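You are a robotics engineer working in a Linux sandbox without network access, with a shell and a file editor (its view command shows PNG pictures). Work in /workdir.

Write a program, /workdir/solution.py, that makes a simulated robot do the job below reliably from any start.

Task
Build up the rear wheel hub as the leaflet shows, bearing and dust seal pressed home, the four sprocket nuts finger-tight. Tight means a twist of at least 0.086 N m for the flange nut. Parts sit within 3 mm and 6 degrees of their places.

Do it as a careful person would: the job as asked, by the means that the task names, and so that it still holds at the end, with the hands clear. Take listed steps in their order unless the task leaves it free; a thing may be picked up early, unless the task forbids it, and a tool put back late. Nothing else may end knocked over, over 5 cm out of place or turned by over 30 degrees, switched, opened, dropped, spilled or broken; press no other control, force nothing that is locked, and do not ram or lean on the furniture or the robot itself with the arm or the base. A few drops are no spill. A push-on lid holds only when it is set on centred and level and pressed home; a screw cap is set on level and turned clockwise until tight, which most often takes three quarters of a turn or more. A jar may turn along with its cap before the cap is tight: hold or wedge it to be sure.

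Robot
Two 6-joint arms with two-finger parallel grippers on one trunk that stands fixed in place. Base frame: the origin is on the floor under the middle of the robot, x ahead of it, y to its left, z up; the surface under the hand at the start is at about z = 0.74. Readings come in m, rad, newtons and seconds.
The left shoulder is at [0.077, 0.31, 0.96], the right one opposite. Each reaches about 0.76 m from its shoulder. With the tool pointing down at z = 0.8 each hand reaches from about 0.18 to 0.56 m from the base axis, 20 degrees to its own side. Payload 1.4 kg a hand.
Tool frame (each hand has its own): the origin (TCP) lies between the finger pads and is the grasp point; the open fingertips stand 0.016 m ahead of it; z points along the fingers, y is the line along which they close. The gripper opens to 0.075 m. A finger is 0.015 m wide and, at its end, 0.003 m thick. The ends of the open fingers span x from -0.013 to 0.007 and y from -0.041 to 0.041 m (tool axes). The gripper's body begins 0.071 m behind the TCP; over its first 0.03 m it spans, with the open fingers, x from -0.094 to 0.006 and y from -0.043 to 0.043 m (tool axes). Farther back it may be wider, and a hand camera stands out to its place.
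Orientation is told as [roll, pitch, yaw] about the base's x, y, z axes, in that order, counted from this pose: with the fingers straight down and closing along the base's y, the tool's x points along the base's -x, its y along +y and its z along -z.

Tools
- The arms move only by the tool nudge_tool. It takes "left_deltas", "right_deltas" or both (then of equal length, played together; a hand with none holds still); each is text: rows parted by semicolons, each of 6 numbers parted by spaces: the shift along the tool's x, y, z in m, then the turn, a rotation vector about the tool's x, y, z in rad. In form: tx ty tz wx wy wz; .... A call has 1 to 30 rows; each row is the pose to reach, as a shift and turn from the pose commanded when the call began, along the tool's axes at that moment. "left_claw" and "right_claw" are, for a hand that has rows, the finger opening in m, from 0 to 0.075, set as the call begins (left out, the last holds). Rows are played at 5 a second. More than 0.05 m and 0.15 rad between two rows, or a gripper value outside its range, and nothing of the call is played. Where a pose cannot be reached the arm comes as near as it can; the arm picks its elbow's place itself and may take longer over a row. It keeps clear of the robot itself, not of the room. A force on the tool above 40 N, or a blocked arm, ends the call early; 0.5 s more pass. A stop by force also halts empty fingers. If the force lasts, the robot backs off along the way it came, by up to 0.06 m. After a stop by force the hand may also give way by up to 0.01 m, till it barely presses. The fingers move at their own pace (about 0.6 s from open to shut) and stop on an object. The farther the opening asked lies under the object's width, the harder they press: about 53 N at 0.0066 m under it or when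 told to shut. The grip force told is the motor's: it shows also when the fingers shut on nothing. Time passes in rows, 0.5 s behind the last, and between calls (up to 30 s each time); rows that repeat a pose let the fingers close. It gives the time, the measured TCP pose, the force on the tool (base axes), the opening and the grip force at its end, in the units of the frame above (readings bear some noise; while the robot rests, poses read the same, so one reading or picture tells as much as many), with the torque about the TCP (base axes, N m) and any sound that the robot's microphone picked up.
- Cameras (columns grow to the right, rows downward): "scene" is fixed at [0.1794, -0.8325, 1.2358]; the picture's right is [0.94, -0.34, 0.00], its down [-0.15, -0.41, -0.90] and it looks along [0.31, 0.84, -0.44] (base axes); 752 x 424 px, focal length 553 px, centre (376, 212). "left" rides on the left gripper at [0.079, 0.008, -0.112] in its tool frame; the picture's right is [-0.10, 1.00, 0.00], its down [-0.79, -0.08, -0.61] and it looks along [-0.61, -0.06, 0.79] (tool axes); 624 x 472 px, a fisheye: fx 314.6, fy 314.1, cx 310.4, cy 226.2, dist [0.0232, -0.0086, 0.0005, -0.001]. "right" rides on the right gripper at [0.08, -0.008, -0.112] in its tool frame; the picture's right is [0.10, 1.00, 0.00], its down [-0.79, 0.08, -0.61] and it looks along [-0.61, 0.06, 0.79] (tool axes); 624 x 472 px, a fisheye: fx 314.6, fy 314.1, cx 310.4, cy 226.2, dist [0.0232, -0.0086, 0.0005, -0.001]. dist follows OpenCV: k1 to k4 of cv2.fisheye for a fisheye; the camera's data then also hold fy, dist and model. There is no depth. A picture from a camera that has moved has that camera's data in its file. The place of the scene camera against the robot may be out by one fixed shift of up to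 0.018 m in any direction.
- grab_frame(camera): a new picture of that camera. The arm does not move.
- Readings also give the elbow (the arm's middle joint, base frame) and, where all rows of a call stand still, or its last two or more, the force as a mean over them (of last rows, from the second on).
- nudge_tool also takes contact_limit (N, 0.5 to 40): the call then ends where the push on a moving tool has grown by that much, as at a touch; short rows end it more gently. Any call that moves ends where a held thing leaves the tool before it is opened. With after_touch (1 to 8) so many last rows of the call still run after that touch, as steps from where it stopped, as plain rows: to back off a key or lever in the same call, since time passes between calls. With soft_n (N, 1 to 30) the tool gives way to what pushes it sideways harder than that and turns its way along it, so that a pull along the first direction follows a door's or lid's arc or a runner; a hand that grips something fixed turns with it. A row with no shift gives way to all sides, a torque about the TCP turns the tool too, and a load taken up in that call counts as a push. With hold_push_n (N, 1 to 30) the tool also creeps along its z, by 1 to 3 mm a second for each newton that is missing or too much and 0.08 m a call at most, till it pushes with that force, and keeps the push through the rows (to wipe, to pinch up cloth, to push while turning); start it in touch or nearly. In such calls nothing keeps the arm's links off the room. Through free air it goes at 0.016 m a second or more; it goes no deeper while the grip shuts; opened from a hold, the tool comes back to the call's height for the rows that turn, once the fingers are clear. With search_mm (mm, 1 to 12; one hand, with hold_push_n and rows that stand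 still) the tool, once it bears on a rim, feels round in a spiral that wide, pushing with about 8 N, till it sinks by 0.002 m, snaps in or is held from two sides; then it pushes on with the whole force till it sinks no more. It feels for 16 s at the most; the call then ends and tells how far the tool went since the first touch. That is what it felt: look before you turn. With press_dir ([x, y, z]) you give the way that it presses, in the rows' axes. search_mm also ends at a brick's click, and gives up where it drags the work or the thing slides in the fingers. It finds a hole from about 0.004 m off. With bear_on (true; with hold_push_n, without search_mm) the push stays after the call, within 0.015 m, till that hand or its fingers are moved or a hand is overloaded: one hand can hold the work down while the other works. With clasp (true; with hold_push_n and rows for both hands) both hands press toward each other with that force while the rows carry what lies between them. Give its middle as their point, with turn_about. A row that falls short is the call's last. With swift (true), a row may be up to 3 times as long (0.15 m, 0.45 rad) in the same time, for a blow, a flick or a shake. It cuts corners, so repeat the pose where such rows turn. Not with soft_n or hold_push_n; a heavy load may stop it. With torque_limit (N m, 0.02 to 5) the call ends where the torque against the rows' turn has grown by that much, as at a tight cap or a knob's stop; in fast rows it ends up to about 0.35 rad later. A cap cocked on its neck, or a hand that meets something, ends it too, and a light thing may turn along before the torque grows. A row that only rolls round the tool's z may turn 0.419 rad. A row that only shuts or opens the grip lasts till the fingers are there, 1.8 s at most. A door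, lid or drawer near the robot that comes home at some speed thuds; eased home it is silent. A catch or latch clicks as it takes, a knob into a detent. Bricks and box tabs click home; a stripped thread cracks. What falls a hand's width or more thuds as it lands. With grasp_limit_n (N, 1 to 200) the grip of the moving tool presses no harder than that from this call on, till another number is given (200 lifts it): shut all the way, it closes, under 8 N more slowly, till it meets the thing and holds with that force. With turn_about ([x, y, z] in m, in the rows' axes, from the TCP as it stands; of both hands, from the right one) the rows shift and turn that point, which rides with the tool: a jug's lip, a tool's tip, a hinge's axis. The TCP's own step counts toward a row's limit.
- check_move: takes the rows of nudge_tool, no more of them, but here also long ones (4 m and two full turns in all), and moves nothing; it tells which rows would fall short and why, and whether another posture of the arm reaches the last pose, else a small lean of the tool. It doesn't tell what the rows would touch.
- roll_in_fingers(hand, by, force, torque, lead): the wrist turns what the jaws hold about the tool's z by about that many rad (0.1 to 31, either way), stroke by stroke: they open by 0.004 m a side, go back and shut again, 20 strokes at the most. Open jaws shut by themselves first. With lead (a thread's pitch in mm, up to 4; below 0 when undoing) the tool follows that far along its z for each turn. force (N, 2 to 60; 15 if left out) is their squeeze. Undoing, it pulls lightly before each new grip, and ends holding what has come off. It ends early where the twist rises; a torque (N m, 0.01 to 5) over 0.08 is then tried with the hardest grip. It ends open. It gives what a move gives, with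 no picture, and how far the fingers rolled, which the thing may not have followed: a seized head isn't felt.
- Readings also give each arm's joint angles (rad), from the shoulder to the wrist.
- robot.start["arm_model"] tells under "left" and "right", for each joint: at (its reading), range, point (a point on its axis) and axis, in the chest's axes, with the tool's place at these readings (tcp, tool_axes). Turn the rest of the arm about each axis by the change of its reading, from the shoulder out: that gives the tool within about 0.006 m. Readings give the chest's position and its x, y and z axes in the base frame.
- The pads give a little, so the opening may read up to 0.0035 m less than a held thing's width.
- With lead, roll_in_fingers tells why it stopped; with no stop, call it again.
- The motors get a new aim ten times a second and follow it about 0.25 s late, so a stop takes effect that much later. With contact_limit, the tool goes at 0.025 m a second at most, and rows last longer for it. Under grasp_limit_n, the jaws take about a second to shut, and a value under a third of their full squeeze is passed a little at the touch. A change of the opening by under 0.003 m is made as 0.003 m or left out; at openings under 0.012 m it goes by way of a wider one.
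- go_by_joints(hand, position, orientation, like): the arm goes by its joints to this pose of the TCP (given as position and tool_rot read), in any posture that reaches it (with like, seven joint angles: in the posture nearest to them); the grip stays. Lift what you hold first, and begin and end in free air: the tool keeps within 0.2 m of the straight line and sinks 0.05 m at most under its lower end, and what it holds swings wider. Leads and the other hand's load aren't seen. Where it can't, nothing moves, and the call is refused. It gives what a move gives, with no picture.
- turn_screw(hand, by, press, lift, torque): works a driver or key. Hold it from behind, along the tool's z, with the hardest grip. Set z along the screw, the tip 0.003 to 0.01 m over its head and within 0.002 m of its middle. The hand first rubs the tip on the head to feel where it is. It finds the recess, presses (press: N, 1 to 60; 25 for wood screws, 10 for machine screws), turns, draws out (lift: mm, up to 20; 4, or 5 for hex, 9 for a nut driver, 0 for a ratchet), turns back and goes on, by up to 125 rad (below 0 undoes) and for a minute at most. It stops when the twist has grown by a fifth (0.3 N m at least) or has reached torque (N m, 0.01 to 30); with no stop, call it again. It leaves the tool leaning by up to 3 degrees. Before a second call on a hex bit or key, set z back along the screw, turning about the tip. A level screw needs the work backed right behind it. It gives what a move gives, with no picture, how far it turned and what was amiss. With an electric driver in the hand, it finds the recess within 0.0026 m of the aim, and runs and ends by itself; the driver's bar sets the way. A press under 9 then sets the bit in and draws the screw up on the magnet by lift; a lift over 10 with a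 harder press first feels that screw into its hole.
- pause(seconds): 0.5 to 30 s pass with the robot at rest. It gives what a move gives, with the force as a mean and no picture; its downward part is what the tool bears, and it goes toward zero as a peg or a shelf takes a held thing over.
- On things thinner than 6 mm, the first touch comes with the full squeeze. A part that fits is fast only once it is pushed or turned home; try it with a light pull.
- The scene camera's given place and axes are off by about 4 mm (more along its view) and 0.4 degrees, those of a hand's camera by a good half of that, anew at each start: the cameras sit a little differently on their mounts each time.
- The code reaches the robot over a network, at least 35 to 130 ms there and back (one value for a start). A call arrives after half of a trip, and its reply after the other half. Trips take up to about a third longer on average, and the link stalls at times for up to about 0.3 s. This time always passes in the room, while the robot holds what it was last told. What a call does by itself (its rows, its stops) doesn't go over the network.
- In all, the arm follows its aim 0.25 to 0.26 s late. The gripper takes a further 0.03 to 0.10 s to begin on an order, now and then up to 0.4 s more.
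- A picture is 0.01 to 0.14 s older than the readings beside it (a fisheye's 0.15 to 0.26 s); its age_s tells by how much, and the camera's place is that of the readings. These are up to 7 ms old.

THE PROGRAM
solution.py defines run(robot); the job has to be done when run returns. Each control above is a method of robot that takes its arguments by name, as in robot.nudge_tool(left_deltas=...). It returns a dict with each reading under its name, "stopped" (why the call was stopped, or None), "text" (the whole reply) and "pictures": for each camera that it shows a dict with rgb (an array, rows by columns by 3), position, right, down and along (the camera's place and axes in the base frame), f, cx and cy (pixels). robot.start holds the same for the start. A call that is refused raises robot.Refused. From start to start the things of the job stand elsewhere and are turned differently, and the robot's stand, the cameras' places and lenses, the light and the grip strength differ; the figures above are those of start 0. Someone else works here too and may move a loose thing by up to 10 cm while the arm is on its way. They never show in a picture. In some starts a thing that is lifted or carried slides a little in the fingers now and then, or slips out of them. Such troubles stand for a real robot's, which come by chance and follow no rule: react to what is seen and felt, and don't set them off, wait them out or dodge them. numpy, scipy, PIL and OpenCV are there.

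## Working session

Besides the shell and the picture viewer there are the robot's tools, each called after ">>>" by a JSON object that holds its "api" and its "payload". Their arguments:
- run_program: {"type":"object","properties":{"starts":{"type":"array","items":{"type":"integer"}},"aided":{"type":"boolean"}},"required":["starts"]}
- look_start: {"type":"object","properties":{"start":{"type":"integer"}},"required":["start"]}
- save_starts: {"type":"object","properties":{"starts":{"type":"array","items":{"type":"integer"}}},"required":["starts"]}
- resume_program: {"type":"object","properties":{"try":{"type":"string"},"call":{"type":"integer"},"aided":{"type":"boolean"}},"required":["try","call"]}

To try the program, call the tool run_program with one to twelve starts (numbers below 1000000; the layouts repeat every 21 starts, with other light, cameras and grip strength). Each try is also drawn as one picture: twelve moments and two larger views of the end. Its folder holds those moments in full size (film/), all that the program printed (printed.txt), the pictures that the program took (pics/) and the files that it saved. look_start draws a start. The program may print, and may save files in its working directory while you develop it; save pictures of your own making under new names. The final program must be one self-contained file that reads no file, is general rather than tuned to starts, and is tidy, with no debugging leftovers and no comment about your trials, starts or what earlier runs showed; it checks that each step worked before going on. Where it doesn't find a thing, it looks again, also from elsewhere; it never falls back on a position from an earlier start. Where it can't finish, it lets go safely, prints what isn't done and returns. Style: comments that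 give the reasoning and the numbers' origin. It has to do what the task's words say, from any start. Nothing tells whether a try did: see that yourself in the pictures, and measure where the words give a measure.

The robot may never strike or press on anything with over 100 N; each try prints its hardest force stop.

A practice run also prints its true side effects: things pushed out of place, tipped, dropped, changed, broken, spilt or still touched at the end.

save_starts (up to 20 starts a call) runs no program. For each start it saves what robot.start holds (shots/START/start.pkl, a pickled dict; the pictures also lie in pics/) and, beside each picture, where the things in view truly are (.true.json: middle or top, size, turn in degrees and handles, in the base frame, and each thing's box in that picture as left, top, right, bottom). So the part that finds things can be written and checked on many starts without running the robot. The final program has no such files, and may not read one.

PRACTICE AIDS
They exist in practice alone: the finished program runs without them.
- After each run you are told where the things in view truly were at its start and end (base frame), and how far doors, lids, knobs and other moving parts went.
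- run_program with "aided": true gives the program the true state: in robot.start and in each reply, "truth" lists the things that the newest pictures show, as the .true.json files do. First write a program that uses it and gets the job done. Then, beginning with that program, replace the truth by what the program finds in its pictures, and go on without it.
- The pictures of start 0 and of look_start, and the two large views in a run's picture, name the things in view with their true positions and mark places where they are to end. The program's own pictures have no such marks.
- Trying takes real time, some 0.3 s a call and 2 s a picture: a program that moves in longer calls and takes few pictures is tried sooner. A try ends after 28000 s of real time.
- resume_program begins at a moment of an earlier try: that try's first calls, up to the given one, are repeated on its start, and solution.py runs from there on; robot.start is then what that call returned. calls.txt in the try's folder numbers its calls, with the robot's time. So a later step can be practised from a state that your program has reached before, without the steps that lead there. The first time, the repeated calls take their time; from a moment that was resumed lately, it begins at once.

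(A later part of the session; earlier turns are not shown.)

```bash
cd /workdir && cat src/f_hand.py
```

```text
# ---------------------------------------------------------------- a hand at work

GAP = 14 * MM                    # how much wider than a part the fingers stand when they go down over it
SHUT = 13 * MM                   # an opening at which the fingers hide little and don't yet count as a grip
RAKE = 0.06                      # how far a part is drawn that no grip reaches
# Points on the fingers (which move out by half the opening), and on rail, wrist and camera, in the tool's frame.
FINGER_POINTS = np.array([(x, side * thick, 16 - rise) for side in (-1, 1) for rise, thick in ((0, 3), (6, 4), (13, 5.5), (25, 7.5), (45, 15.5), (62, 22))
                          for x in np.linspace(6, -6.5 - 0.88 * rise, 3 + (rise > 20))]) * MM
BODY_POINTS = np.array([*itertools.product((6, -25, -60, -94), (-46, -15, 15, 46), (-68,)), *itertools.product((-94,), (-45, 0, 45), (-54, -100)),
                        *itertools.product((-79, -9), (-35, 35), (-170, -240)), *itertools.product((75, 97), (-16, 16), (-110, -132))]) * MM


class Setback(Exception):
    """A step didn't go as planned. It can be tried again."""


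class Hand(Arm):
    def __init__(self, robot, side, readings, bench):
        super().__init__(robot, side, readings, bench.hear)
        self.bench, self.berth = bench, tool_pose((0.25, 0.42 * np.sign(SHOULDERS[side][1]), 0.97), 0)
        self.part, self.grip, self.width = None, None, 0.0     # what it holds, its pose in the tool's frame, the opening
        # What the joints' friction leaves an arrival short by, where the last one was, and how many there were in a row.
        self.trim, self.arrival, self.arrivals = np.zeros(6), np.eye(4), 0
        self.tried = []                                        # the tool's poses for the grips of this step so far

    # -- what can be reached, and how easily

    def range(self, places):
        return length(places[..., :2] - self.foot(self.errors)[:2, 3])

    def outline(self, opening):
        """Points on the hand, and on what it holds, in the tool's frame; also for a list of openings."""
        points = np.vstack([FINGER_POINTS, BODY_POINTS] + ([apply(self.grip, self.part.kind.hull)] if self.part else []))
        outward = np.zeros_like(points)
        outward[:len(FINGER_POINTS), 1] = np.sign(FINGER_POINTS[:, 1]) / 2
        return points + np.multiply.outer(opening, outward)

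    def clearance(self, poses, opening, *but):
        points = apply(poses, self.outline(opening))
        tips, body = (z.min(axis=-1) - TABLE for z in np.split(points[..., 2], np.cumsum([len(FINGER_POINTS), len(BODY_POINTS)]), -1)[:2])
        # The fingertips may come right down to the bench.
        return np.minimum(self.bench.clearance(points, *but), np.where(tips > -MM, body, tips))

    def effort(self, poses, opening, lift, *but):
        """A cost for each of the tool's poses, in radians of lean; infinite if it, or `lift` above it, can't be had."""
        slack = np.minimum(self.slack(poses), self.slack(shift(z=lift) @ poses))
        room = np.zeros(slack.shape)
        room[slack > 0] = self.clearance(poses[slack > 0], np.broadcast_to(opening, slack.shape)[slack > 0], *but)
        cost = abs(self.solve(poses)[..., 4:]) @ (0.15, 0.05) + 1.5 * np.maximum(0.2 - slack, 0) + 40 * np.maximum(12 * MM - room, 0)
        return np.where(room > 2 * MM, cost, np.inf)

    def blinded(self, poses, *but):
        """Whether, at each of the tool's poses, a part stands between the camera and the fingertips."""
        sight = np.linspace((0, 0, TIPS), self.given_mount[:3, 3], 8)[2:-1]
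        return self.bench.clearance(apply(poses, sight), *but) < 0.01

    def repeats(self, poses):
        """How often a grip has been tried within 0.015 m or 0.3 rad of each of the tool's poses."""
        return sum(np.linalg.norm((poses - pose) * (0.035, 0.035, 0.035, 1), axis=(-2, -1)) < 0.015 for pose in self.tried)

    def within_reach(self, pose):
        """The pose, drawn back toward the shoulder as far as need be."""
        out = (pose[:3, 3] - SHOULDERS[self.side]) * [1, 1, 0]
        poses = np.array([shift(*-out / length(out) * back) @ pose for back in np.arange(0, 0.1, 2 * MM)])
        return poses[np.minimum(self.slack(poses), 0).argmax()]

    def vantages(self, point, distances, swings, rolls=(0,)):
        """The free poses from which the camera sees a point above the fingers, the least contorted first."""
        ahead, poses, costs = heading(point - SHOULDERS[self.side]), [], []
        for distance, swing, roll, lean in itertools.product(distances, swings, rolls, np.arange(-0.1, 0.9, 0.1)):
            axes = tool_pose((0, 0, 0), ahead + swing, lean) @ turn(z=roll)
            poses.append(shift(*point - apply(axes, self.given_mount[:3, 3] + distance * np.array([-0.35, 0, 0.94]))) @ axes)
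            costs.append(abs(lean) + 0.4 * abs(swing))
        poses = np.array(poses)[np.argsort(costs)]
        high = poses[:, 2, 3] > self.bench.skyline() + 0.05
        return poses[high & (self.slack(poses) > 0.05) & (self.clearance(poses, 0.075) > 0.03)]

    # -- moving

    def give(self, joints, force, point=(0, 0, 0)):
        """How far past their place the soft joints have to be aimed to exert this force at a point of the tool."""
        lever = forward(joints)[:3, :3] @ point
        return jacobian(joints).T @ np.r_[force, np.cross(lever, force)] / STIFFNESS

    def aim_for(self, pose):
        joints = self.solve(moved(pose, self.trim))
        return joints + (self.give(joints, self.part.kind.weight * UP, self.grip[:3, 3]) if self.part else 0)

    def slipped(self):
        return bool(self.part) and abs(self.opening() - self.width) > 5 * MM

    def move(self, path, claw=None, **options):
        stop = self.play(path, claw, **options)
        if self.slipped():
            raise Setback(f"the {self.part.kind.name} slipped out of the fingers")
        if stop:
            raise Setback(stop)

    def work_jaws(self, claw, rows=4, squeeze=200):
        """Opens or shuts the fingers. The jolt of it can read as a force that stops the call; then a second one follows."""
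        if self.play([self.aim] * rows, claw, grasp_limit_n=squeeze):
            self.move([self.aim] * rows, claw)

    def through(self, aims, pace):
        path = []
        for aim in aims:
            path += self.rows_to(aim, pace, path[-1] if path else None)
        return path

    def climb(self, pose, height):
        """Poses that lead straight up from this one until hand and load are above `height`."""
        rise = height - apply(pose, self.outline(self.opening()))[:, 2].min()
        return [pose] + [self.within_reach(shift(z=z) @ pose) for z in np.linspace(0, rise, int(np.ceil(max(rise, 0) / 0.02)) + 1)[1:]]

    def rise(self, height=None):
        poses = self.climb(self.pose(), height or self.bench.skyline() + 0.02)[1:]
        if poses:
            self.move(self.through(map(self.aim_for, poses), 0.02))
        if self.adrift:
            self.anchor()

    def travel(self, pose, claw=None, rest=1):
        """Goes up, across and down to a pose, high enough to clear everything on the way."""
        opening = max(self.opening(), claw or 0)
        for height in self.bench.skyline() + np.array([0.02, 0.04, 0.07, 0.11]):
            down = self.climb(pose, height)[::-1]
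            across = self.rows_to(self.solve(down[0]), 0.015, self.solve(self.climb(self.pose(), height)[-1]))
            if self.clearance(self.true_pose(np.array(across)), opening).min() > 0.012:
                break
        else:
            raise Setback("no clear way for the hand")
        self.rise(height)
        path = self.through(map(self.aim_for, down[:1] + down), 0.025 if self.part else 0.035)
        self.move(path + path[-1:] * rest, claw)

    def arrive(self, pose):
        """Comes to a pose with every joint turning its usual way, so that friction stops it equally short each time."""
        if self.slack(pose) < -0.15:
            raise Setback("the hand doesn't reach that far")
        joints, aim = self.solve(pose), self.aim_for(pose)
        axes, drop = turn(z=joints[0])[:3, :3], 12 * MM
        run = joints - self.solve(moved(pose, np.r_[axes @ (-drop * abs(pose[:2, 2] @ axes[:2, 0]), 0, drop), axes @ (2 * DEG, 0, 0)]))
        run[5] = run[5] if abs(run[5]) > 0.015 else 0.02
        self.move(self.rows_to(aim - run, 0.02) + [aim - run * left for left in (1, 0.65, 0.35, 0.15, 0, 0)])
        LOG("arrive", self, pose)
        # Each arrival also has a chance error of about 1 mm, so the trim is a mean over those at one place.
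        self.arrivals = self.arrivals + 1 if length(offset(self.arrival, pose)[:3]) < 0.06 else 1
        self.arrival, bound = pose, spread(6, 8, 1.5, 1.5)
        self.trim = np.clip(self.trim + offset(self.pose(), pose) / min(self.arrivals + 0.4, 3.5), -bound, bound)

    def creep(self, *poses, pace=3 * MM):
        """Moves slowly through these poses, and keeps whatever push the arm has."""
        lead = self.aim - self.joints()
        path = self.through([self.solve(pose) + lead for pose in poses], pace)
        self.move(path + path[-1:])

    def bear(self, newtons):
        """Pushes down with this force, beside the weight of what is held."""
        joints = self.joints()
        path = self.rows_to(joints + self.give(joints, -newtons * UP), 0.015)
        return self.play(path + path[-1:] * 2)

    def look_at(self, point, distances=(0.26, 0.3, 0.35, 0.42)):
        for distance in distances:
            poses = self.vantages(np.array(point), [distance], (0, -0.4, 0.4, -0.8, 0.8))
            if len(poses):
                self.travel(poses[0], None if self.part else SHUT, rest=4)
                return self.look()
        raise Setback("no pose to look from")

    def parked(self):
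        return length(self.pose()[:3, 3] - self.berth[:3, 3]) < 0.05

    def park(self):
        if not self.parked():
            self.travel(self.berth)

    # -- taking and letting go

    def sight(self, part, pixels):
        """Looks at a loose part, unless others hide it. From close by, fingers and glare spoil the match, and a poorer one will do."""
        view = self.look()
        hidden = view.hidden(apply(part.pose, part.shape.points), self.bench.around(part.pose, part)).mean() > 0.4
        if not hidden and self.bench.resight(view, part, pixels) < (DOUBTFUL if pixels > 10 else DOUBTFUL - 0.12):
            self.bench.lose(part)
            raise Setback(f"the {part.kind.name} isn't where it was")
        return view

    def take(self, part, grasp, width):
        """Grips a part, with the tool at `grasp` in its frame. Each look, from nearer, corrects the next move."""
        def above(lift):
            return shift(z=lift) @ part.pose @ grasp

        def still_possible():
            if part.level == TABLE and np.isinf(self.effort(above(0)[None], claw, 0.02, part)[0]):
                raise Setback(f"the {name} has to be taken another way")

        self.tried.append(above(0))
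        name, claw = part.kind.name, min(width + GAP, 0.075)
        depth = part.shape.height - apply(grasp, (0, 0, TIPS))[2]
        hover = self.within_reach(above(max(depth + 0.03, 0.05)))
        self.travel(hover, claw, rest=0)
        self.arrive(hover)
        self.bench.review(self.sight(part, 20), part)
        still_possible()
        self.arrive(self.within_reach(above(depth + 9 * MM)))
        self.sight(part, 8)
        still_possible()
        for tolerance in np.array([1.2, 1.5, 2, 3]) * MM:
            self.arrive(above(0))
            miss = offset(self.sight(part, 4).tool, above(0))
            LOG("miss", miss)
            if length(miss[:2]) < 1.3 * tolerance and abs(miss[2]) < tolerance * (1 + (part.shape.height > 0.02) / 2):
                break
        else:
            raise Setback(f"the fingers don't get round the {name}")
        self.work_jaws(0, 7, part.kind.squeeze)
        # The pads give by up to 3.5 mm, and rubber by more.
        if not -6.5 * MM < self.opening() - width < 3 * MM:
            self.bench.lose(part)
            raise Setback(f"the grip on the {name} is {self.opening() / MM:.1f} mm wide")
        view = self.look()
        fit = view.fit(part.kind.gripped, part.pose, spread(2, 0.7, 0.2 + 200 * part.kind.radius ** 2, 5), self.bench.around(part.pose, part), reach=5)
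        self.bench.parts.remove(part)
        self.part, self.grip, self.width = part, inverse(view.tool) @ fit.pose, self.opening()
        LOG("grip", self, view, fit, grasp)

    def let_go(self, pose):
        """Opens the fingers a little; the part is then taken to be at `pose`."""
        part, self.part = self.part, None
        part.pose = pose
        self.bench.parts.append(part)
        self.work_jaws(max(self.width + 0.01, 0.015))
        return part

    def carry_over(self, goal):
        """Carries the held part to above a goal, and looks."""
        pose = self.climb(goal @ inverse(self.grip), self.bench.skyline() + 0.012)[-1]
        self.travel(pose, rest=0)
        self.arrive(pose)
        return self.look()

    def see_held(self, view, *near):
        """Takes the part's pose in the fingers from a view: it may have slid."""
        kind, guess = self.part.kind, view.tool @ self.grip
        # One picture tells little of a small part's range and tilt, so these are let be unless the part has clearly shifted.
        doubt = spread(0.3, 0.3, 0.2 + 300 * kind.radius ** 2, 2)
        fit = view.fit(kind.gripped, guess, doubt, near, reach=4)
        if fit.match < SURE + 0.05:
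            shifted = view.fit(kind.gripped, view.slide(kind.gripped, guess, 16, near), doubt * [1, 1, 1, 3, 3, 2], near, reach=7)
            fit = shifted if shifted.match > fit.match + 0.12 else fit
        self.grip = inverse(view.tool) @ fit.pose
        LOG("held", self, view, fit, guess)
        return fit

    def set_down(self, goal):
        """Stands the held part on the bench."""
        self.see_held(self.carry_over(goal))
        self.arrive(shift(z=6 * MM) @ goal @ inverse(self.grip))
        self.creep(shift(z=-2 * MM) @ goal @ inverse(self.grip))
        self.bear(0.5)
        self.let_go(levelled(self.pose() @ self.grip, TABLE)).level = TABLE
        self.rise()

    def drag(self, goal):
        """Slides the held part along the bench."""
        start = self.pose() @ self.grip
        run = offset(start, goal) * [1, 1, 0, 0, 0, 1]
        self.creep(*[moved(start, run * share) @ inverse(self.grip) for share in np.linspace(0, 1, 12)[1:]], pace=8 * MM)
        self.creep(moved(start, run) @ inverse(self.grip))
        self.bear(0)
        part = self.let_go(self.pose() @ self.grip)
        self.rise()
        self.sight(part, 15)

    def tip_out(self, goal):
        """Lets go of the held part just over the bench, to fall as it will, and draws the fingers back along themselves."""
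        self.carry_over(goal)
        pose = goal @ inverse(self.grip)
        self.arrive(shift(z=8 * MM) @ pose)
        self.arrive(pose)
        self.bench.lose(self.let_go(goal))
        self.creep(self.within_reach(shift(z=5 * MM) @ self.pose() @ shift(z=-0.04)), pace=5 * MM)
        self.rise()

    def rake(self, part):
        """Draws a part from beyond any grip. Rolled on its side, the open hand lies almost flat, with its lower finger on the part's top."""
        ahead, claw = heading(part.pose[:3, 3] - SHOULDERS[self.side]), 0.05
        points = apply(inverse(upright(part.pose[:3, 3], ahead)) @ part.pose, part.shape.points)
        # Reaching over the far edge, the slanting finger hooks the part; short of it there is only friction.
        edge = points[abs(points[:, 1]) < 7 * MM, 0].max() + 4 * MM
        choices = list(itertools.product(np.arange(edge, -3 * MM, -2 * MM), np.arange(0.8, 1.4, 0.03), (-1, 1)))
        # The fingertips stand 0.24 rad off the wrist's axis. Swung by as much, they reach farthest.
        poses = np.array([upright((0, 0, 0), ahead) @ tool_pose((out, 0, part.shape.height), -0.24 * side, lean) @ turn(z=side * np.pi / 2)
                          @ shift(y=side * (claw / 2 + 3 * MM), z=-TIPS) for out, lean, side in choices])
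        back = upright((0, 0, 0), ahead) @ shift(-RAKE) @ upright((0, 0, 0), -ahead)
        costs = sum(self.effort(way @ shift(*part.pose[:3, 3]) @ poses, claw, 0.02, part) for way in (np.eye(4), back))
        costs += np.array(choices) @ (-150, 1, 0)
        track = np.linspace(part.pose[:2, 3], (back @ part.pose)[:2, 3], 8)
        if np.isinf(costs.min()) or self.bench.gaps(track, part).min() < part.kind.radius:
            return False

        def above(lift):
            return shift(*part.pose[:3, 3] + lift * UP) @ poses[costs.argmin()]

        LOG("rake", part.kind.name, np.array(choices[costs.argmin()]), self.range(part.pose[:2, 3]))
        self.travel(self.within_reach(above(0.03)), claw, rest=0)
        for lift in (0.02, 8 * MM, 5 * MM):
            self.arrive(self.within_reach(above(lift)))
            LOG("miss", offset(self.pose(), above(lift)))
            self.sight(part, 15)
        self.creep(shift(z=-8 * MM) @ self.pose())
        self.bear(3)
        start = self.pose()
        self.creep(*[shift(*back[:3, 3] * share) @ start for share in np.linspace(0, 1, 7)[1:]])
        part.pose = back @ part.pose
        self.bench.lose(part)
        self.rise()
        return True
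```

```bash
cd /workdir && cat src/e_bench.py
```

```text
# ---------------------------------------------------------------- the kinds of parts

ALL_TURNS = np.array([turn(z=yaw) for yaw in np.arange(24) * 15 * DEG])
LEANS = tuple(np.arange(14) * 0.07)       # at 0.91 rad the camera comes down to the bench
SURE, DOUBTFUL = 0.6, 0.4        # shares of a shape's edges that match: on bare wood about 0.2 do
TIPS = 16 * MM                   # from the TCP to the fingertips


def round_grips(radius, z, width, angles, at=0):
    """Grips (x, y, height of the fingertips, yaw, width) that close along a radius of a circle about (at, 0)."""
    return [(at + radius * np.cos(a), radius * np.sin(a), z, a + side * np.pi / 2, width) for a in angles for side in (-1, 1)]


class Kind:
    """A sort of part. It looks alike in `turns` places round its axis (0: in all), and `discs` (x, y, radius, top) cover it."""

    def __init__(self, name, shape, colour, grips, count=1, turns=0, discs=None, rough=(), weight=0.3, rest=0, squeeze=200):
        self.name, self.shape, self.colour, self.count, self.turns = name, shape, colour, count, turns
        self.grips, self.rough, self.weight, self.rest, self.squeeze = grips, list(rough), weight, rest * MM, squeeze
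        self.discs = np.array(discs or [(0, 0, shape.radius / MM, shape.height / MM)]) * MM
        self.radius = (length(self.discs[:, :2]) + self.discs[:, 2]).max()
        self.sort, self.postures, self.flips, self.sure = self, [self], [], SURE
        self.gripped, self.leans = shape, LEANS          # how it looks in the fingers, and how far they may lean to lift it
        self.hull = np.vstack([arc(radius, z, at=(x, y))[::3, :3] * MM for x, y, radius, top in self.discs / MM for z in (0, top)])

    def may_fall(self, rotation, turns, discs, grips, flips, sure=SURE):
        """Adds a way to lie. Let go after any of the rotations `flips` (in degrees, the best first), it lies nearer to upright."""
        shape = Shape([self.shape.sharp], self.shape.solid, self.shape.barrels, self.shape.set_on_bench(rotation))
        # Where the proper grips are out of reach, it is brought nearer by any grip across its middle.
        rough = [(0, 0, grips[0][2], yaw, np.ptp(apply(turn(z=-yaw), shape.points)[:, 1]) / MM, 1.0) for yaw in ROUND[::3]]
        fallen = Kind(self.name, shape, self.colour, grips, turns=turns, discs=discs, squeeze=min(self.squeeze, 20),
                      rough=[grip for grip in rough if grip[4] < 60])
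        fallen.sort, fallen.flips = self, [shape.set_on_bench(turn(*np.multiply(flip, DEG))) for flip in flips]
        fallen.sure = sure
        self.postures.append(fallen)

    def yaws(self):
        """The turns to start a fit from: so close that the part's rim moves by 7 mm from one to the next."""
        return np.arange(0, 2 * np.pi / self.turns - 0.01, min(7 * MM / self.radius, 20 * DEG)) if self.turns else [0.0]

    def likenesses(self):
        """The turns that leave the part as it is."""
        return ALL_TURNS[::len(ALL_TURNS) // self.turns if self.turns else 1]

    def doubt(self, across):
        """How far a part that stands on the bench may be from where it is thought to be; the rack may tilt its sprocket."""
        return spread(across, 3, 3, 6) if self.rest else spread(across, 1.5, 0.4, 8)

    @functools.cache
    def grasps(self, leans, rough):
        """The tool's poses in the part's frame, with the width, the lean and a cost for each."""
        grasps = []
        for (x, y, z, yaw, width, *cost), lean in itertools.product(self.grips + self.rough * rough, leans):
            # The more the fingers lean, the more it is a corner, 6 mm off the axis, that grips and that is lowest.
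            corner = 5.4 * np.sin(lean)
            tips = tool_pose(np.array([x, y, z + (6 - abs(corner)) * abs(np.sin(lean))]) * MM, yaw, lean)
            grasps.append((tips @ shift(x=-corner * MM, z=-TIPS), width * MM, lean, abs(lean) + sum(cost)))
        return [np.array(column) for column in zip(*grasps)]


ROUND, HALF_ROUND, QUARTERS = np.arange(36) * 10 * DEG, np.arange(18) * 10 * DEG, np.arange(4) * 90 * DEG
# The hub is drawn along by its wall, clear of the ribs and above the flange.
HUBS = Kind("hub", HUB, "grey", round_grips(58.4, 54, 4.2, np.add.outer(QUARTERS, np.arange(25, 66, 10) * DEG).ravel()),
            turns=4, discs=[(0, 0, 72, 50.3), (0, 0, 60.5, 62)], weight=0)
CARRIERS = Kind("carrier", CARRIER, "grey", round_grips(0, 27, 51.6, QUARTERS[:2]), turns=4,
                discs=[(0, 0, 58, 24), (0, 0, 49, 41)], weight=4.7)
# The sprocket is wider than the fingers open, so they take it between bore and rim. It lies on a rack.
SPROCKETS = Kind("sprocket", SPROCKET, "black", round_grips(49.7, 1, 47, ROUND), turns=4, discs=[(0, 0, 74, 6)], weight=6.2, rest=9)
SPROCKETS.leans = LEANS[:3]      # leaning more, only the fingertips' corners hold the thin plate
# A damper is taken lightly, since it squashes, and across its middle, where it hangs level. Failing that it is taken
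# by one lobe; out of reach, askew; at worst from corner to corner, which mostly just spins it round.
DAMPERS = Kind("damper", DAMPER, "black",
               round_grips(39.3, 14, 31.5, [0], -POCKET) + [(*grip, 0.35) for grip in round_grips(40, 15, 30.6, (-0.41, 0.41), -POCKET)],
               count=4, turns=1, squeeze=15, discs=[(1, 17.5, 21, 22), (1, -17.5, 21, 22)],
               rough=[(x, y, 12, yaw + skew, width, 0.45) for x, y, _, yaw, width in round_grips(40, 0, 31, (-0.5, -0.3, 0.3, 0.5), -POCKET)
                      for skew in (-0.15, 0, 0.15)]
               + [(-7.5, side * 10.3, 12, side * 67 * DEG + yaw, 58, 1.1) for side in (-1, 1) for yaw in QUARTERS[1::2]])
DAMPERS.gripped = damper_shape(0.98)
BEARINGS = Kind("bearing", BEARING, "red", round_grips(0, 5.5, 36.6, HALF_ROUND))
# The seal is soft; held by its wall it stays round.
SEALS = Kind("seal", SEAL, "green", round_grips(16, 2.5, 8, ROUND), squeeze=12)
TUBES = Kind("tube", TUBE, "black", round_grips(0, 21, 18.9, HALF_ROUND))
COLLARS = Kind("collar", COLLAR, "plain", round_grips(0, 12, 22.4, HALF_ROUND))
NUTS = Kind("nut", NUT, "brass", round_grips(0, 4.5, 13, np.arange(3) * np.pi / 3), count=4, turns=6, squeeze=30)
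# Large parts come first, so that no small one is made out in a piece of a large one.
KINDS = [HUBS, CARRIERS, SPROCKETS, DAMPERS, BEARINGS, SEALS, TUBES, COLLARS, NUTS]
# The carrier with sprocket, nuts and seal fixed to it is lifted by the 6 mm of its boss that stand out.
UNITS = Kind("carrier", UNIT, "black", round_grips(0, 31.8, 51.6, QUARTERS[:2]), turns=4,
             discs=[(0, 0, 74, 30.3), (0, 0, 54, 42.3)], weight=11.5)
UNITS.leans = LEANS[:2]

# How a part may lie that has slipped out of the fingers. Taken with the fingers leaning one way and let go with them
# leaning the other, it turns by a right angle or so; the rest it falls by itself, or it takes a second go.
FLIP_LEANS = tuple(np.arange(-8, 14) * 0.07)
TUBES.may_fall(turn(y=90 * DEG), 2, [(x, 0, 12.6, 19) for x in (-8.5, 8.5)], [(x, 0, 3, yaw, 18.9) for x in (-6, 0) for yaw in (0, np.pi)],
               [(0, 85, 0), (0, 74, 0)])
COLLARS.may_fall(turn(y=90 * DEG), 2, [(0, 0, 15.5, 22.4)], [(x, 0, 5, yaw, 22.4) for x in (0, 3) for yaw in (0, np.pi)],
                 [(0, -80, 0), (0, -66, 0)], sure=0.5)
NUTS.may_fall(turn(y=100 * DEG), 1, [(0, 0, 10, 17)], [(x, 0, 3, yaw, 15.5) for x in (0, 2) for yaw in (0, np.pi)], [(0, -85, 0), (0, -70, 0)], sure=0.53)
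NUTS.may_fall(turn(y=np.pi), 6, [(0, 0, 8.6, 12)], [(0, 0, 5, yaw, 17) for yaw in (0, np.pi)], [(0, 85, 0), (0, 68, 0)])
# Upside down, a damper is taken by one lobe and stood on the other. From its outer or inner side or either end,
# it is tipped toward its bridge.
DAMPERS.may_fall(turn(y=np.pi), 1, [(0, 17.5, 21, 22), (0, -17.5, 21, 22)], round_grips(40, 13, 30.6, (np.pi - 0.5, np.pi + 0.5), POCKET),
                 [angle * np.array([side * np.cos(0.5), -np.sin(0.5), 0]) for angle in (105, 95, 85) for side in (-1, 1)])
for SPIN, TOP, PLACES in ((0, 36, (-14, 14)), (180, 36, (-14, 14)), (135, 52, (-13,)), (-135, 52, (13,))):
    DAMPERS.may_fall(turn(y=90 * DEG) @ turn(z=SPIN * DEG), 1, [(0, y, 16, TOP) for y in (-20, 0, 20)],
                     [(0, y, TOP - 16, yaw, 22) for y in PLACES for yaw in QUARTERS[1::2]], [(0, -55, 0), (0, -45, 0)], sure=0.68)


class Part:
    def __init__(self, kind, pose):
        self.kind, self.shape, self.pose, self.level = kind, kind.shape, pose, TABLE
        self.fitted, self.fast = False, False        # whether it is in its place, and whether it holds there

    def discs(self):
        """Rows of x, y, radius and the height of the top, on the bench."""
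        tops = apply(self.pose, self.kind.discs[:, [0, 1, 3]])
        return np.c_[tops[:, :2], self.kind.discs[:, 2], tops[:, 2]]


# ---------------------------------------------------------------- the bench and what lies on it

CELL = 2.5 * MM
GRID = np.stack(np.meshgrid(np.arange(0.2, 0.96, CELL), np.arange(-0.7, 0.7, CELL), indexing="ij"), -1)


def disc(radius):
    return cv2.getStructuringElement(cv2.MORPH_ELLIPSE, (2 * round(radius / CELL) + 1,) * 2)


def lookup(chart, points):
    cells = np.clip(np.round((points[..., :2] - GRID[0, 0]) / CELL).astype(int), 0, np.array(chart.shape) - 1)
    return chart[cells[..., 0], cells[..., 1]]


def largest_patch(mask):
    """The convex hull of a mask's largest patch."""
    count, patches, sizes, _ = cv2.connectedComponentsWithStats(mask)
    hull = np.zeros_like(mask)
    if count > 1:
        cv2.fillConvexPoly(hull, cv2.convexHull(cv2.findNonZero(np.uint8(patches == 1 + sizes[1:, -1].argmax()))), 1)
    return hull


def stencil(kind, yaw):
    """Weights that count the cells under a part for it and those just round it against it."""
    half = round(kind.radius / CELL) + 5
    inside = np.zeros((2 * half + 1,) * 2, np.uint8)
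    corners = np.round(apply(turn(z=yaw), kind.hull)[:, 1::-1] / CELL * 16).astype(np.int32) + 16 * half
    cv2.fillConvexPoly(inside, cv2.convexHull(corners), 1, shift=4)
    inside, around = cv2.erode(inside, disc(CELL)), cv2.dilate(inside, disc(4 * CELL)) - inside
    return inside / inside.sum() - 0.7 * around / around.sum()


class Bench:
    def __init__(self):
        self.kinds, self.parts = KINDS, []
        self.lost = []                               # kinds and last places of parts that have yet to be looked for
        self.dropped = set()                         # the kinds of which one may have fallen over
        self.hints = []                              # places where something was seen that may be a missing part
        # How far each cell lies inside the bench's free top. Until that is seen, it is taken to be what both hands reach.
        self.margin = np.min((0.24, 0.35) - abs(GRID - (0.54, 0)), axis=-1)
        # The leaflet's ends in y and its foot as a polynomial in y. Until it is seen, it is taken to be near and wide.
        self.leaflet = -1.0, 1.0, [0.0, 0.62]

    def all(self, kind):
        return [part for part in self.parts if part.kind.sort is kind]

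    def missing(self):
        return [kind for kind in self.kinds if len(self.all(kind)) < kind.count]

    def hear(self, sound):
        """A push fit snaps as it takes and pops as it lets go. Only the bearing pops; it may snap back by itself."""
        for part in self.all(SEALS) * (sound == "snap") + self.all(BEARINGS):
            if part.fitted and part.fast != (sound == "snap"):
                part.fast = not part.fast
                break

    def unite(self, carrier):
        """Takes the carrier and all that is fixed to it for one loose part."""
        united = CARRIERS, SPROCKETS, NUTS, SEALS
        self.kinds = [UNITS] + [kind for kind in KINDS if kind not in united]
        self.parts = [part for part in self.parts if part is carrier or part.kind not in united]
        carrier.kind, carrier.shape, carrier.fitted = UNITS, UNIT, False

    def around(self, pose, *but):
        """The parts, as (shape, pose), that are near enough to hide something at this pose."""
        return [(part.shape, part.pose) for part in self.parts
                if part not in but and length(part.pose[:2, 3] - pose[:2, 3]) < part.kind.radius + 0.1]

    def votes(self, views, colour, z, farthest):
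        """For each cell at height z: how many views show it in this colour, and how many show it at all."""
        shown, seen = np.zeros((2, *GRID.shape[:2]), np.float32)
        for view in views:
            unexplained = np.uint8(view.past_hand)
            for part in self.parts:
                cv2.fillConvexPoly(unexplained, cv2.convexHull(np.int32(np.round(view.project(apply(part.pose, part.kind.hull))))), 0)
            unexplained = cv2.erode(unexplained, np.ones((7, 7)))
            pixels = np.float32(view.project(np.dstack([GRID, np.full(GRID.shape[:2], z)])))
            near = length(GRID - view.eye[:2]) < farthest
            shown += near * cv2.remap(unexplained * view.colours[colour], pixels, None, cv2.INTER_NEAREST)
            seen += near * cv2.remap(unexplained, pixels, None, cv2.INTER_NEAREST)
        return shown, seen

    def best_views(self, views, kind, pose, *but):
        """The views that show most of a part at this pose, the best first."""
        shown = []
        for view in views:
            if view.in_frame(view.project(apply(pose, kind.hull))).mean() > 0.75:
                extents = [view.trace(edges, pose)[3].sum() for edges in (
                    view.seen_edges(kind.shape, pose, self.around(pose, *but)), view.seen_edges(kind.shape, pose, (), past_hand=False))]
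                if extents[0] > 0.6 * extents[1]:
                    shown.append((extents[0], view))
        return [view for _, view in sorted(shown, key=lambda pair: -pair[0])]

    def refine(self, view, shape, guess, doubt, pixels, *but, yaws=(0,), reach=5):
        """The best fit of a shape within so many pixels of `guess`, from a start at each of these further turns."""
        others, fits = self.around(guess, *but), []
        for yaw in yaws:
            start = guess @ turn(z=yaw)
            # The slide gives a direction; the range is that which departs least from the guess, above all in height.
            ray = view.slide(shape, start, pixels, others)[:3, 3] - view.eye
            weighted = ray / doubt[:3] ** 2
            start = rigid(start[:3, :3], view.eye + ray * (weighted @ (guess[:3, 3] - view.eye)) / (weighted @ ray))
            fits.append(view.fit(shape, start, doubt, others, reach))
        return best_fit(fits)

    def patches(self, views, kind):
        """Where a patch of this kind's colour and size stands out, as (score, pose), the likeliest first."""
        level = TABLE + kind.rest
        shown, seen = self.votes(views, kind.colour, level + kind.shape.height / 2, 0.45)
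        # Floor and leaflet are grey and black too: along their borders nothing stands out.
        share = np.where(self.margin > 0, shown / (seen + 0.3), kind.colour in ("plain", "grey", "black"))
        yaws = kind.yaws()[::2] if kind.turns == 1 else [0.0]
        scores = np.array([cv2.filter2D(share, -1, stencil(kind, yaw)) for yaw in yaws])
        scores *= (self.margin > 0) & (self.gaps(GRID) > 0.5 * kind.discs[0, 2])
        while scores.max() > 0.28:
            index, *cell = np.unravel_index(scores.argmax(), scores.shape)
            yield scores.max(), upright((*GRID[tuple(cell)], level), yaws[index])
            scores *= length(GRID - GRID[tuple(cell)]) > max(kind.radius, 0.02)

    def identify(self, views, kinds, guess, *but):
        """The part, of one of these kinds, that explains most of what the best two views show near `guess`, and how well it matches."""
        found = []
        for view in self.best_views(views, kinds[0], guess, *but)[:2]:
            for kind in kinds:
                # A damper's patch tells which way it lies, though not which is its front; unless it stands on end.
                lengthwise = kind.sort is DAMPERS and kind.shape.height < 0.04
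                yaws = np.add.outer([0, np.pi], [-0.2, 0, 0.2]).ravel() if lengthwise else kind.yaws()
                found.append(self.refine(view, kind.shape, guess, kind.doubt(8), 12 + 12 * (kind.shape.height > 0.04), *but, yaws=yaws))
        if not found:
            return None, 0
        fits = np.reshape(found, (-1, len(kinds))).T
        evidence = [sum(fit.extent * (fit.match - kind.sure + 0.2) for fit in each) for kind, each in zip(kinds, fits)]
        best = best_fit(fits[np.argmax(evidence)])
        LOG("identify", views, kinds, guess, fits, evidence)
        return Part(kinds[np.argmax(evidence)], best.pose), best.match

    def search(self, views):
        """Adds the missing parts that these views show."""
        self.hints = []
        for kind in self.missing():
            for score, guess in itertools.islice(self.patches(views, kind), 6 if kind.radius > 0.03 else 20):
                # The more ways a part may lie, the sooner something else fits: only a clear patch may be a fallen part.
                part, match = self.identify(views, kind.postures if kind in self.dropped and score > 0.4 else [kind], guess)
                LOG("patch", kind.name, guess[:2, 3], float(score), float(match))
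                free = part and lookup(self.margin, part.pose[:2, 3]) > 3 * MM and self.gaps(part.pose[:2, 3]) > 0.5 * kind.discs[0, 2]
                if free and match > part.kind.sure:
                    self.parts.append(part)
                elif lookup(self.margin, guess[:2, 3]) > 0.015:
                    self.hints.append((score, kind, guess[:2, 3]))
                if kind not in self.missing():
                    break

    def resight(self, view, part, pixels):
        """Takes a loose part's place from this view. Returns how well it matched there."""
        guess = part.pose if part.kind.rest else levelled(part.pose, part.level)
        # A nut's flats show only from close by.
        yaws = np.array([0, -20, 20]) * DEG if part.kind.sort is NUTS and pixels > 5 else [0]
        fit = self.refine(view, part.shape, guess, part.kind.doubt(0.4 * pixels), pixels, part, yaws=yaws)
        if fit.match > DOUBTFUL:
            part.pose = fit.pose if part.kind.rest else levelled(fit.pose, fit.pose[2, 3])
        LOG("sight", part, view, fit.match, guess)
        return fit.match

    def lose(self, part):
        self.parts.remove(part)
        self.lost.append((part.kind.sort, part.pose[:2, 3]))
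        self.dropped.add(part.kind.sort)

    def review(self, view, *but):
        """Checks the loose parts near the hand, and strikes out those that are no longer where they were."""
        for part in [part for part in self.parts if not part.fitted and part not in but]:
            if length(part.pose[:2, 3] - view.tool[:2, 3]) < 0.1 + part.kind.radius and self.best_views([view], part.kind, part.pose, part):
                if self.resight(view, part, 12) < DOUBTFUL - 0.07:
                    self.lose(part)

    def discs(self, *but):
        return np.vstack([np.zeros((0, 4))] + [part.discs() for part in self.parts if part not in but])

    def gaps(self, places, *but):
        """How far these places lie from the nearest part."""
        return functools.reduce(np.minimum, (length(places[..., :2] - (x, y)) - radius for x, y, radius, _ in self.discs(*but)), 1.0)

    def chart(self, views):
        """Finds the bench's top from where the views show wood, and on it the leaflet from where they show paper."""
        wood, seen = self.votes(views, "wood", TABLE, 0.6)
        paper, _ = self.votes(views, "grey", TABLE, 0.6)
        top = largest_patch(cv2.erode(np.uint8(wood > 0.6 * seen), disc(CELL)))
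        paper = top * (paper > 0.5 * seen) * (wood < 0.15 * seen)
        for operation, radius in ((cv2.MORPH_CLOSE, 0.005), (cv2.MORPH_OPEN, 0.015), (cv2.MORPH_CLOSE, 0.04)):
            paper = cv2.morphologyEx(paper, operation, disc(radius))
        paper = largest_patch(paper)
        if paper.any():
            # Of the leaning leaflet only the foot is seen where it is.
            columns = np.flatnonzero(paper.any(axis=0))
            x, y = GRID[paper.argmax(axis=0)[columns], columns].T
            foot = np.polyfit(y[len(y) // 5:-len(y) // 5], x[len(y) // 5:-len(y) // 5], 1)
            ends = y[x < np.polyval(foot, y) + 0.03]
            self.leaflet = ends.min(), ends.max(), foot
        # No finger reaches 0.8 m from its shoulder.
        reached = np.max([0.8 - length(GRID - shoulder[:2]) for shoulder in SHOULDERS.values()], axis=0)
        self.margin = np.min([cv2.distanceTransform(top, cv2.DIST_L2, 5) * CELL, reached,
                              self.off_leaflet(np.dstack([GRID, np.full(top.shape, TABLE)]))], axis=0)

    def off_leaflet(self, points):
        """How far points are from the leaflet. It leans back by some 30 degrees; 24 are allowed for."""
        right, left, foot = self.leaflet
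        x, y, z = np.moveaxis(points, -1, 0)
        return np.maximum(np.maximum(right - y, y - left), 0.91 * (np.polyval(foot, y) + 0.45 * (z - TABLE) - x)) - 4 * MM

    def clearance(self, points, *but):
        """For each set of points: how near it comes to the leaflet or a part."""
        least = self.off_leaflet(points).min(axis=-1)
        for x, y, radius, top in self.discs(*but):
            least = np.minimum(least, np.maximum(length(points[..., :2] - (x, y)) - radius, points[..., 2] - top).min(axis=-1))
        return least

    def skyline(self):
        """The height of the highest part; that of the hub, if it is yet to be found."""
        return max(TABLE + HUB.height, self.discs()[:, 3].max(initial=0))
```

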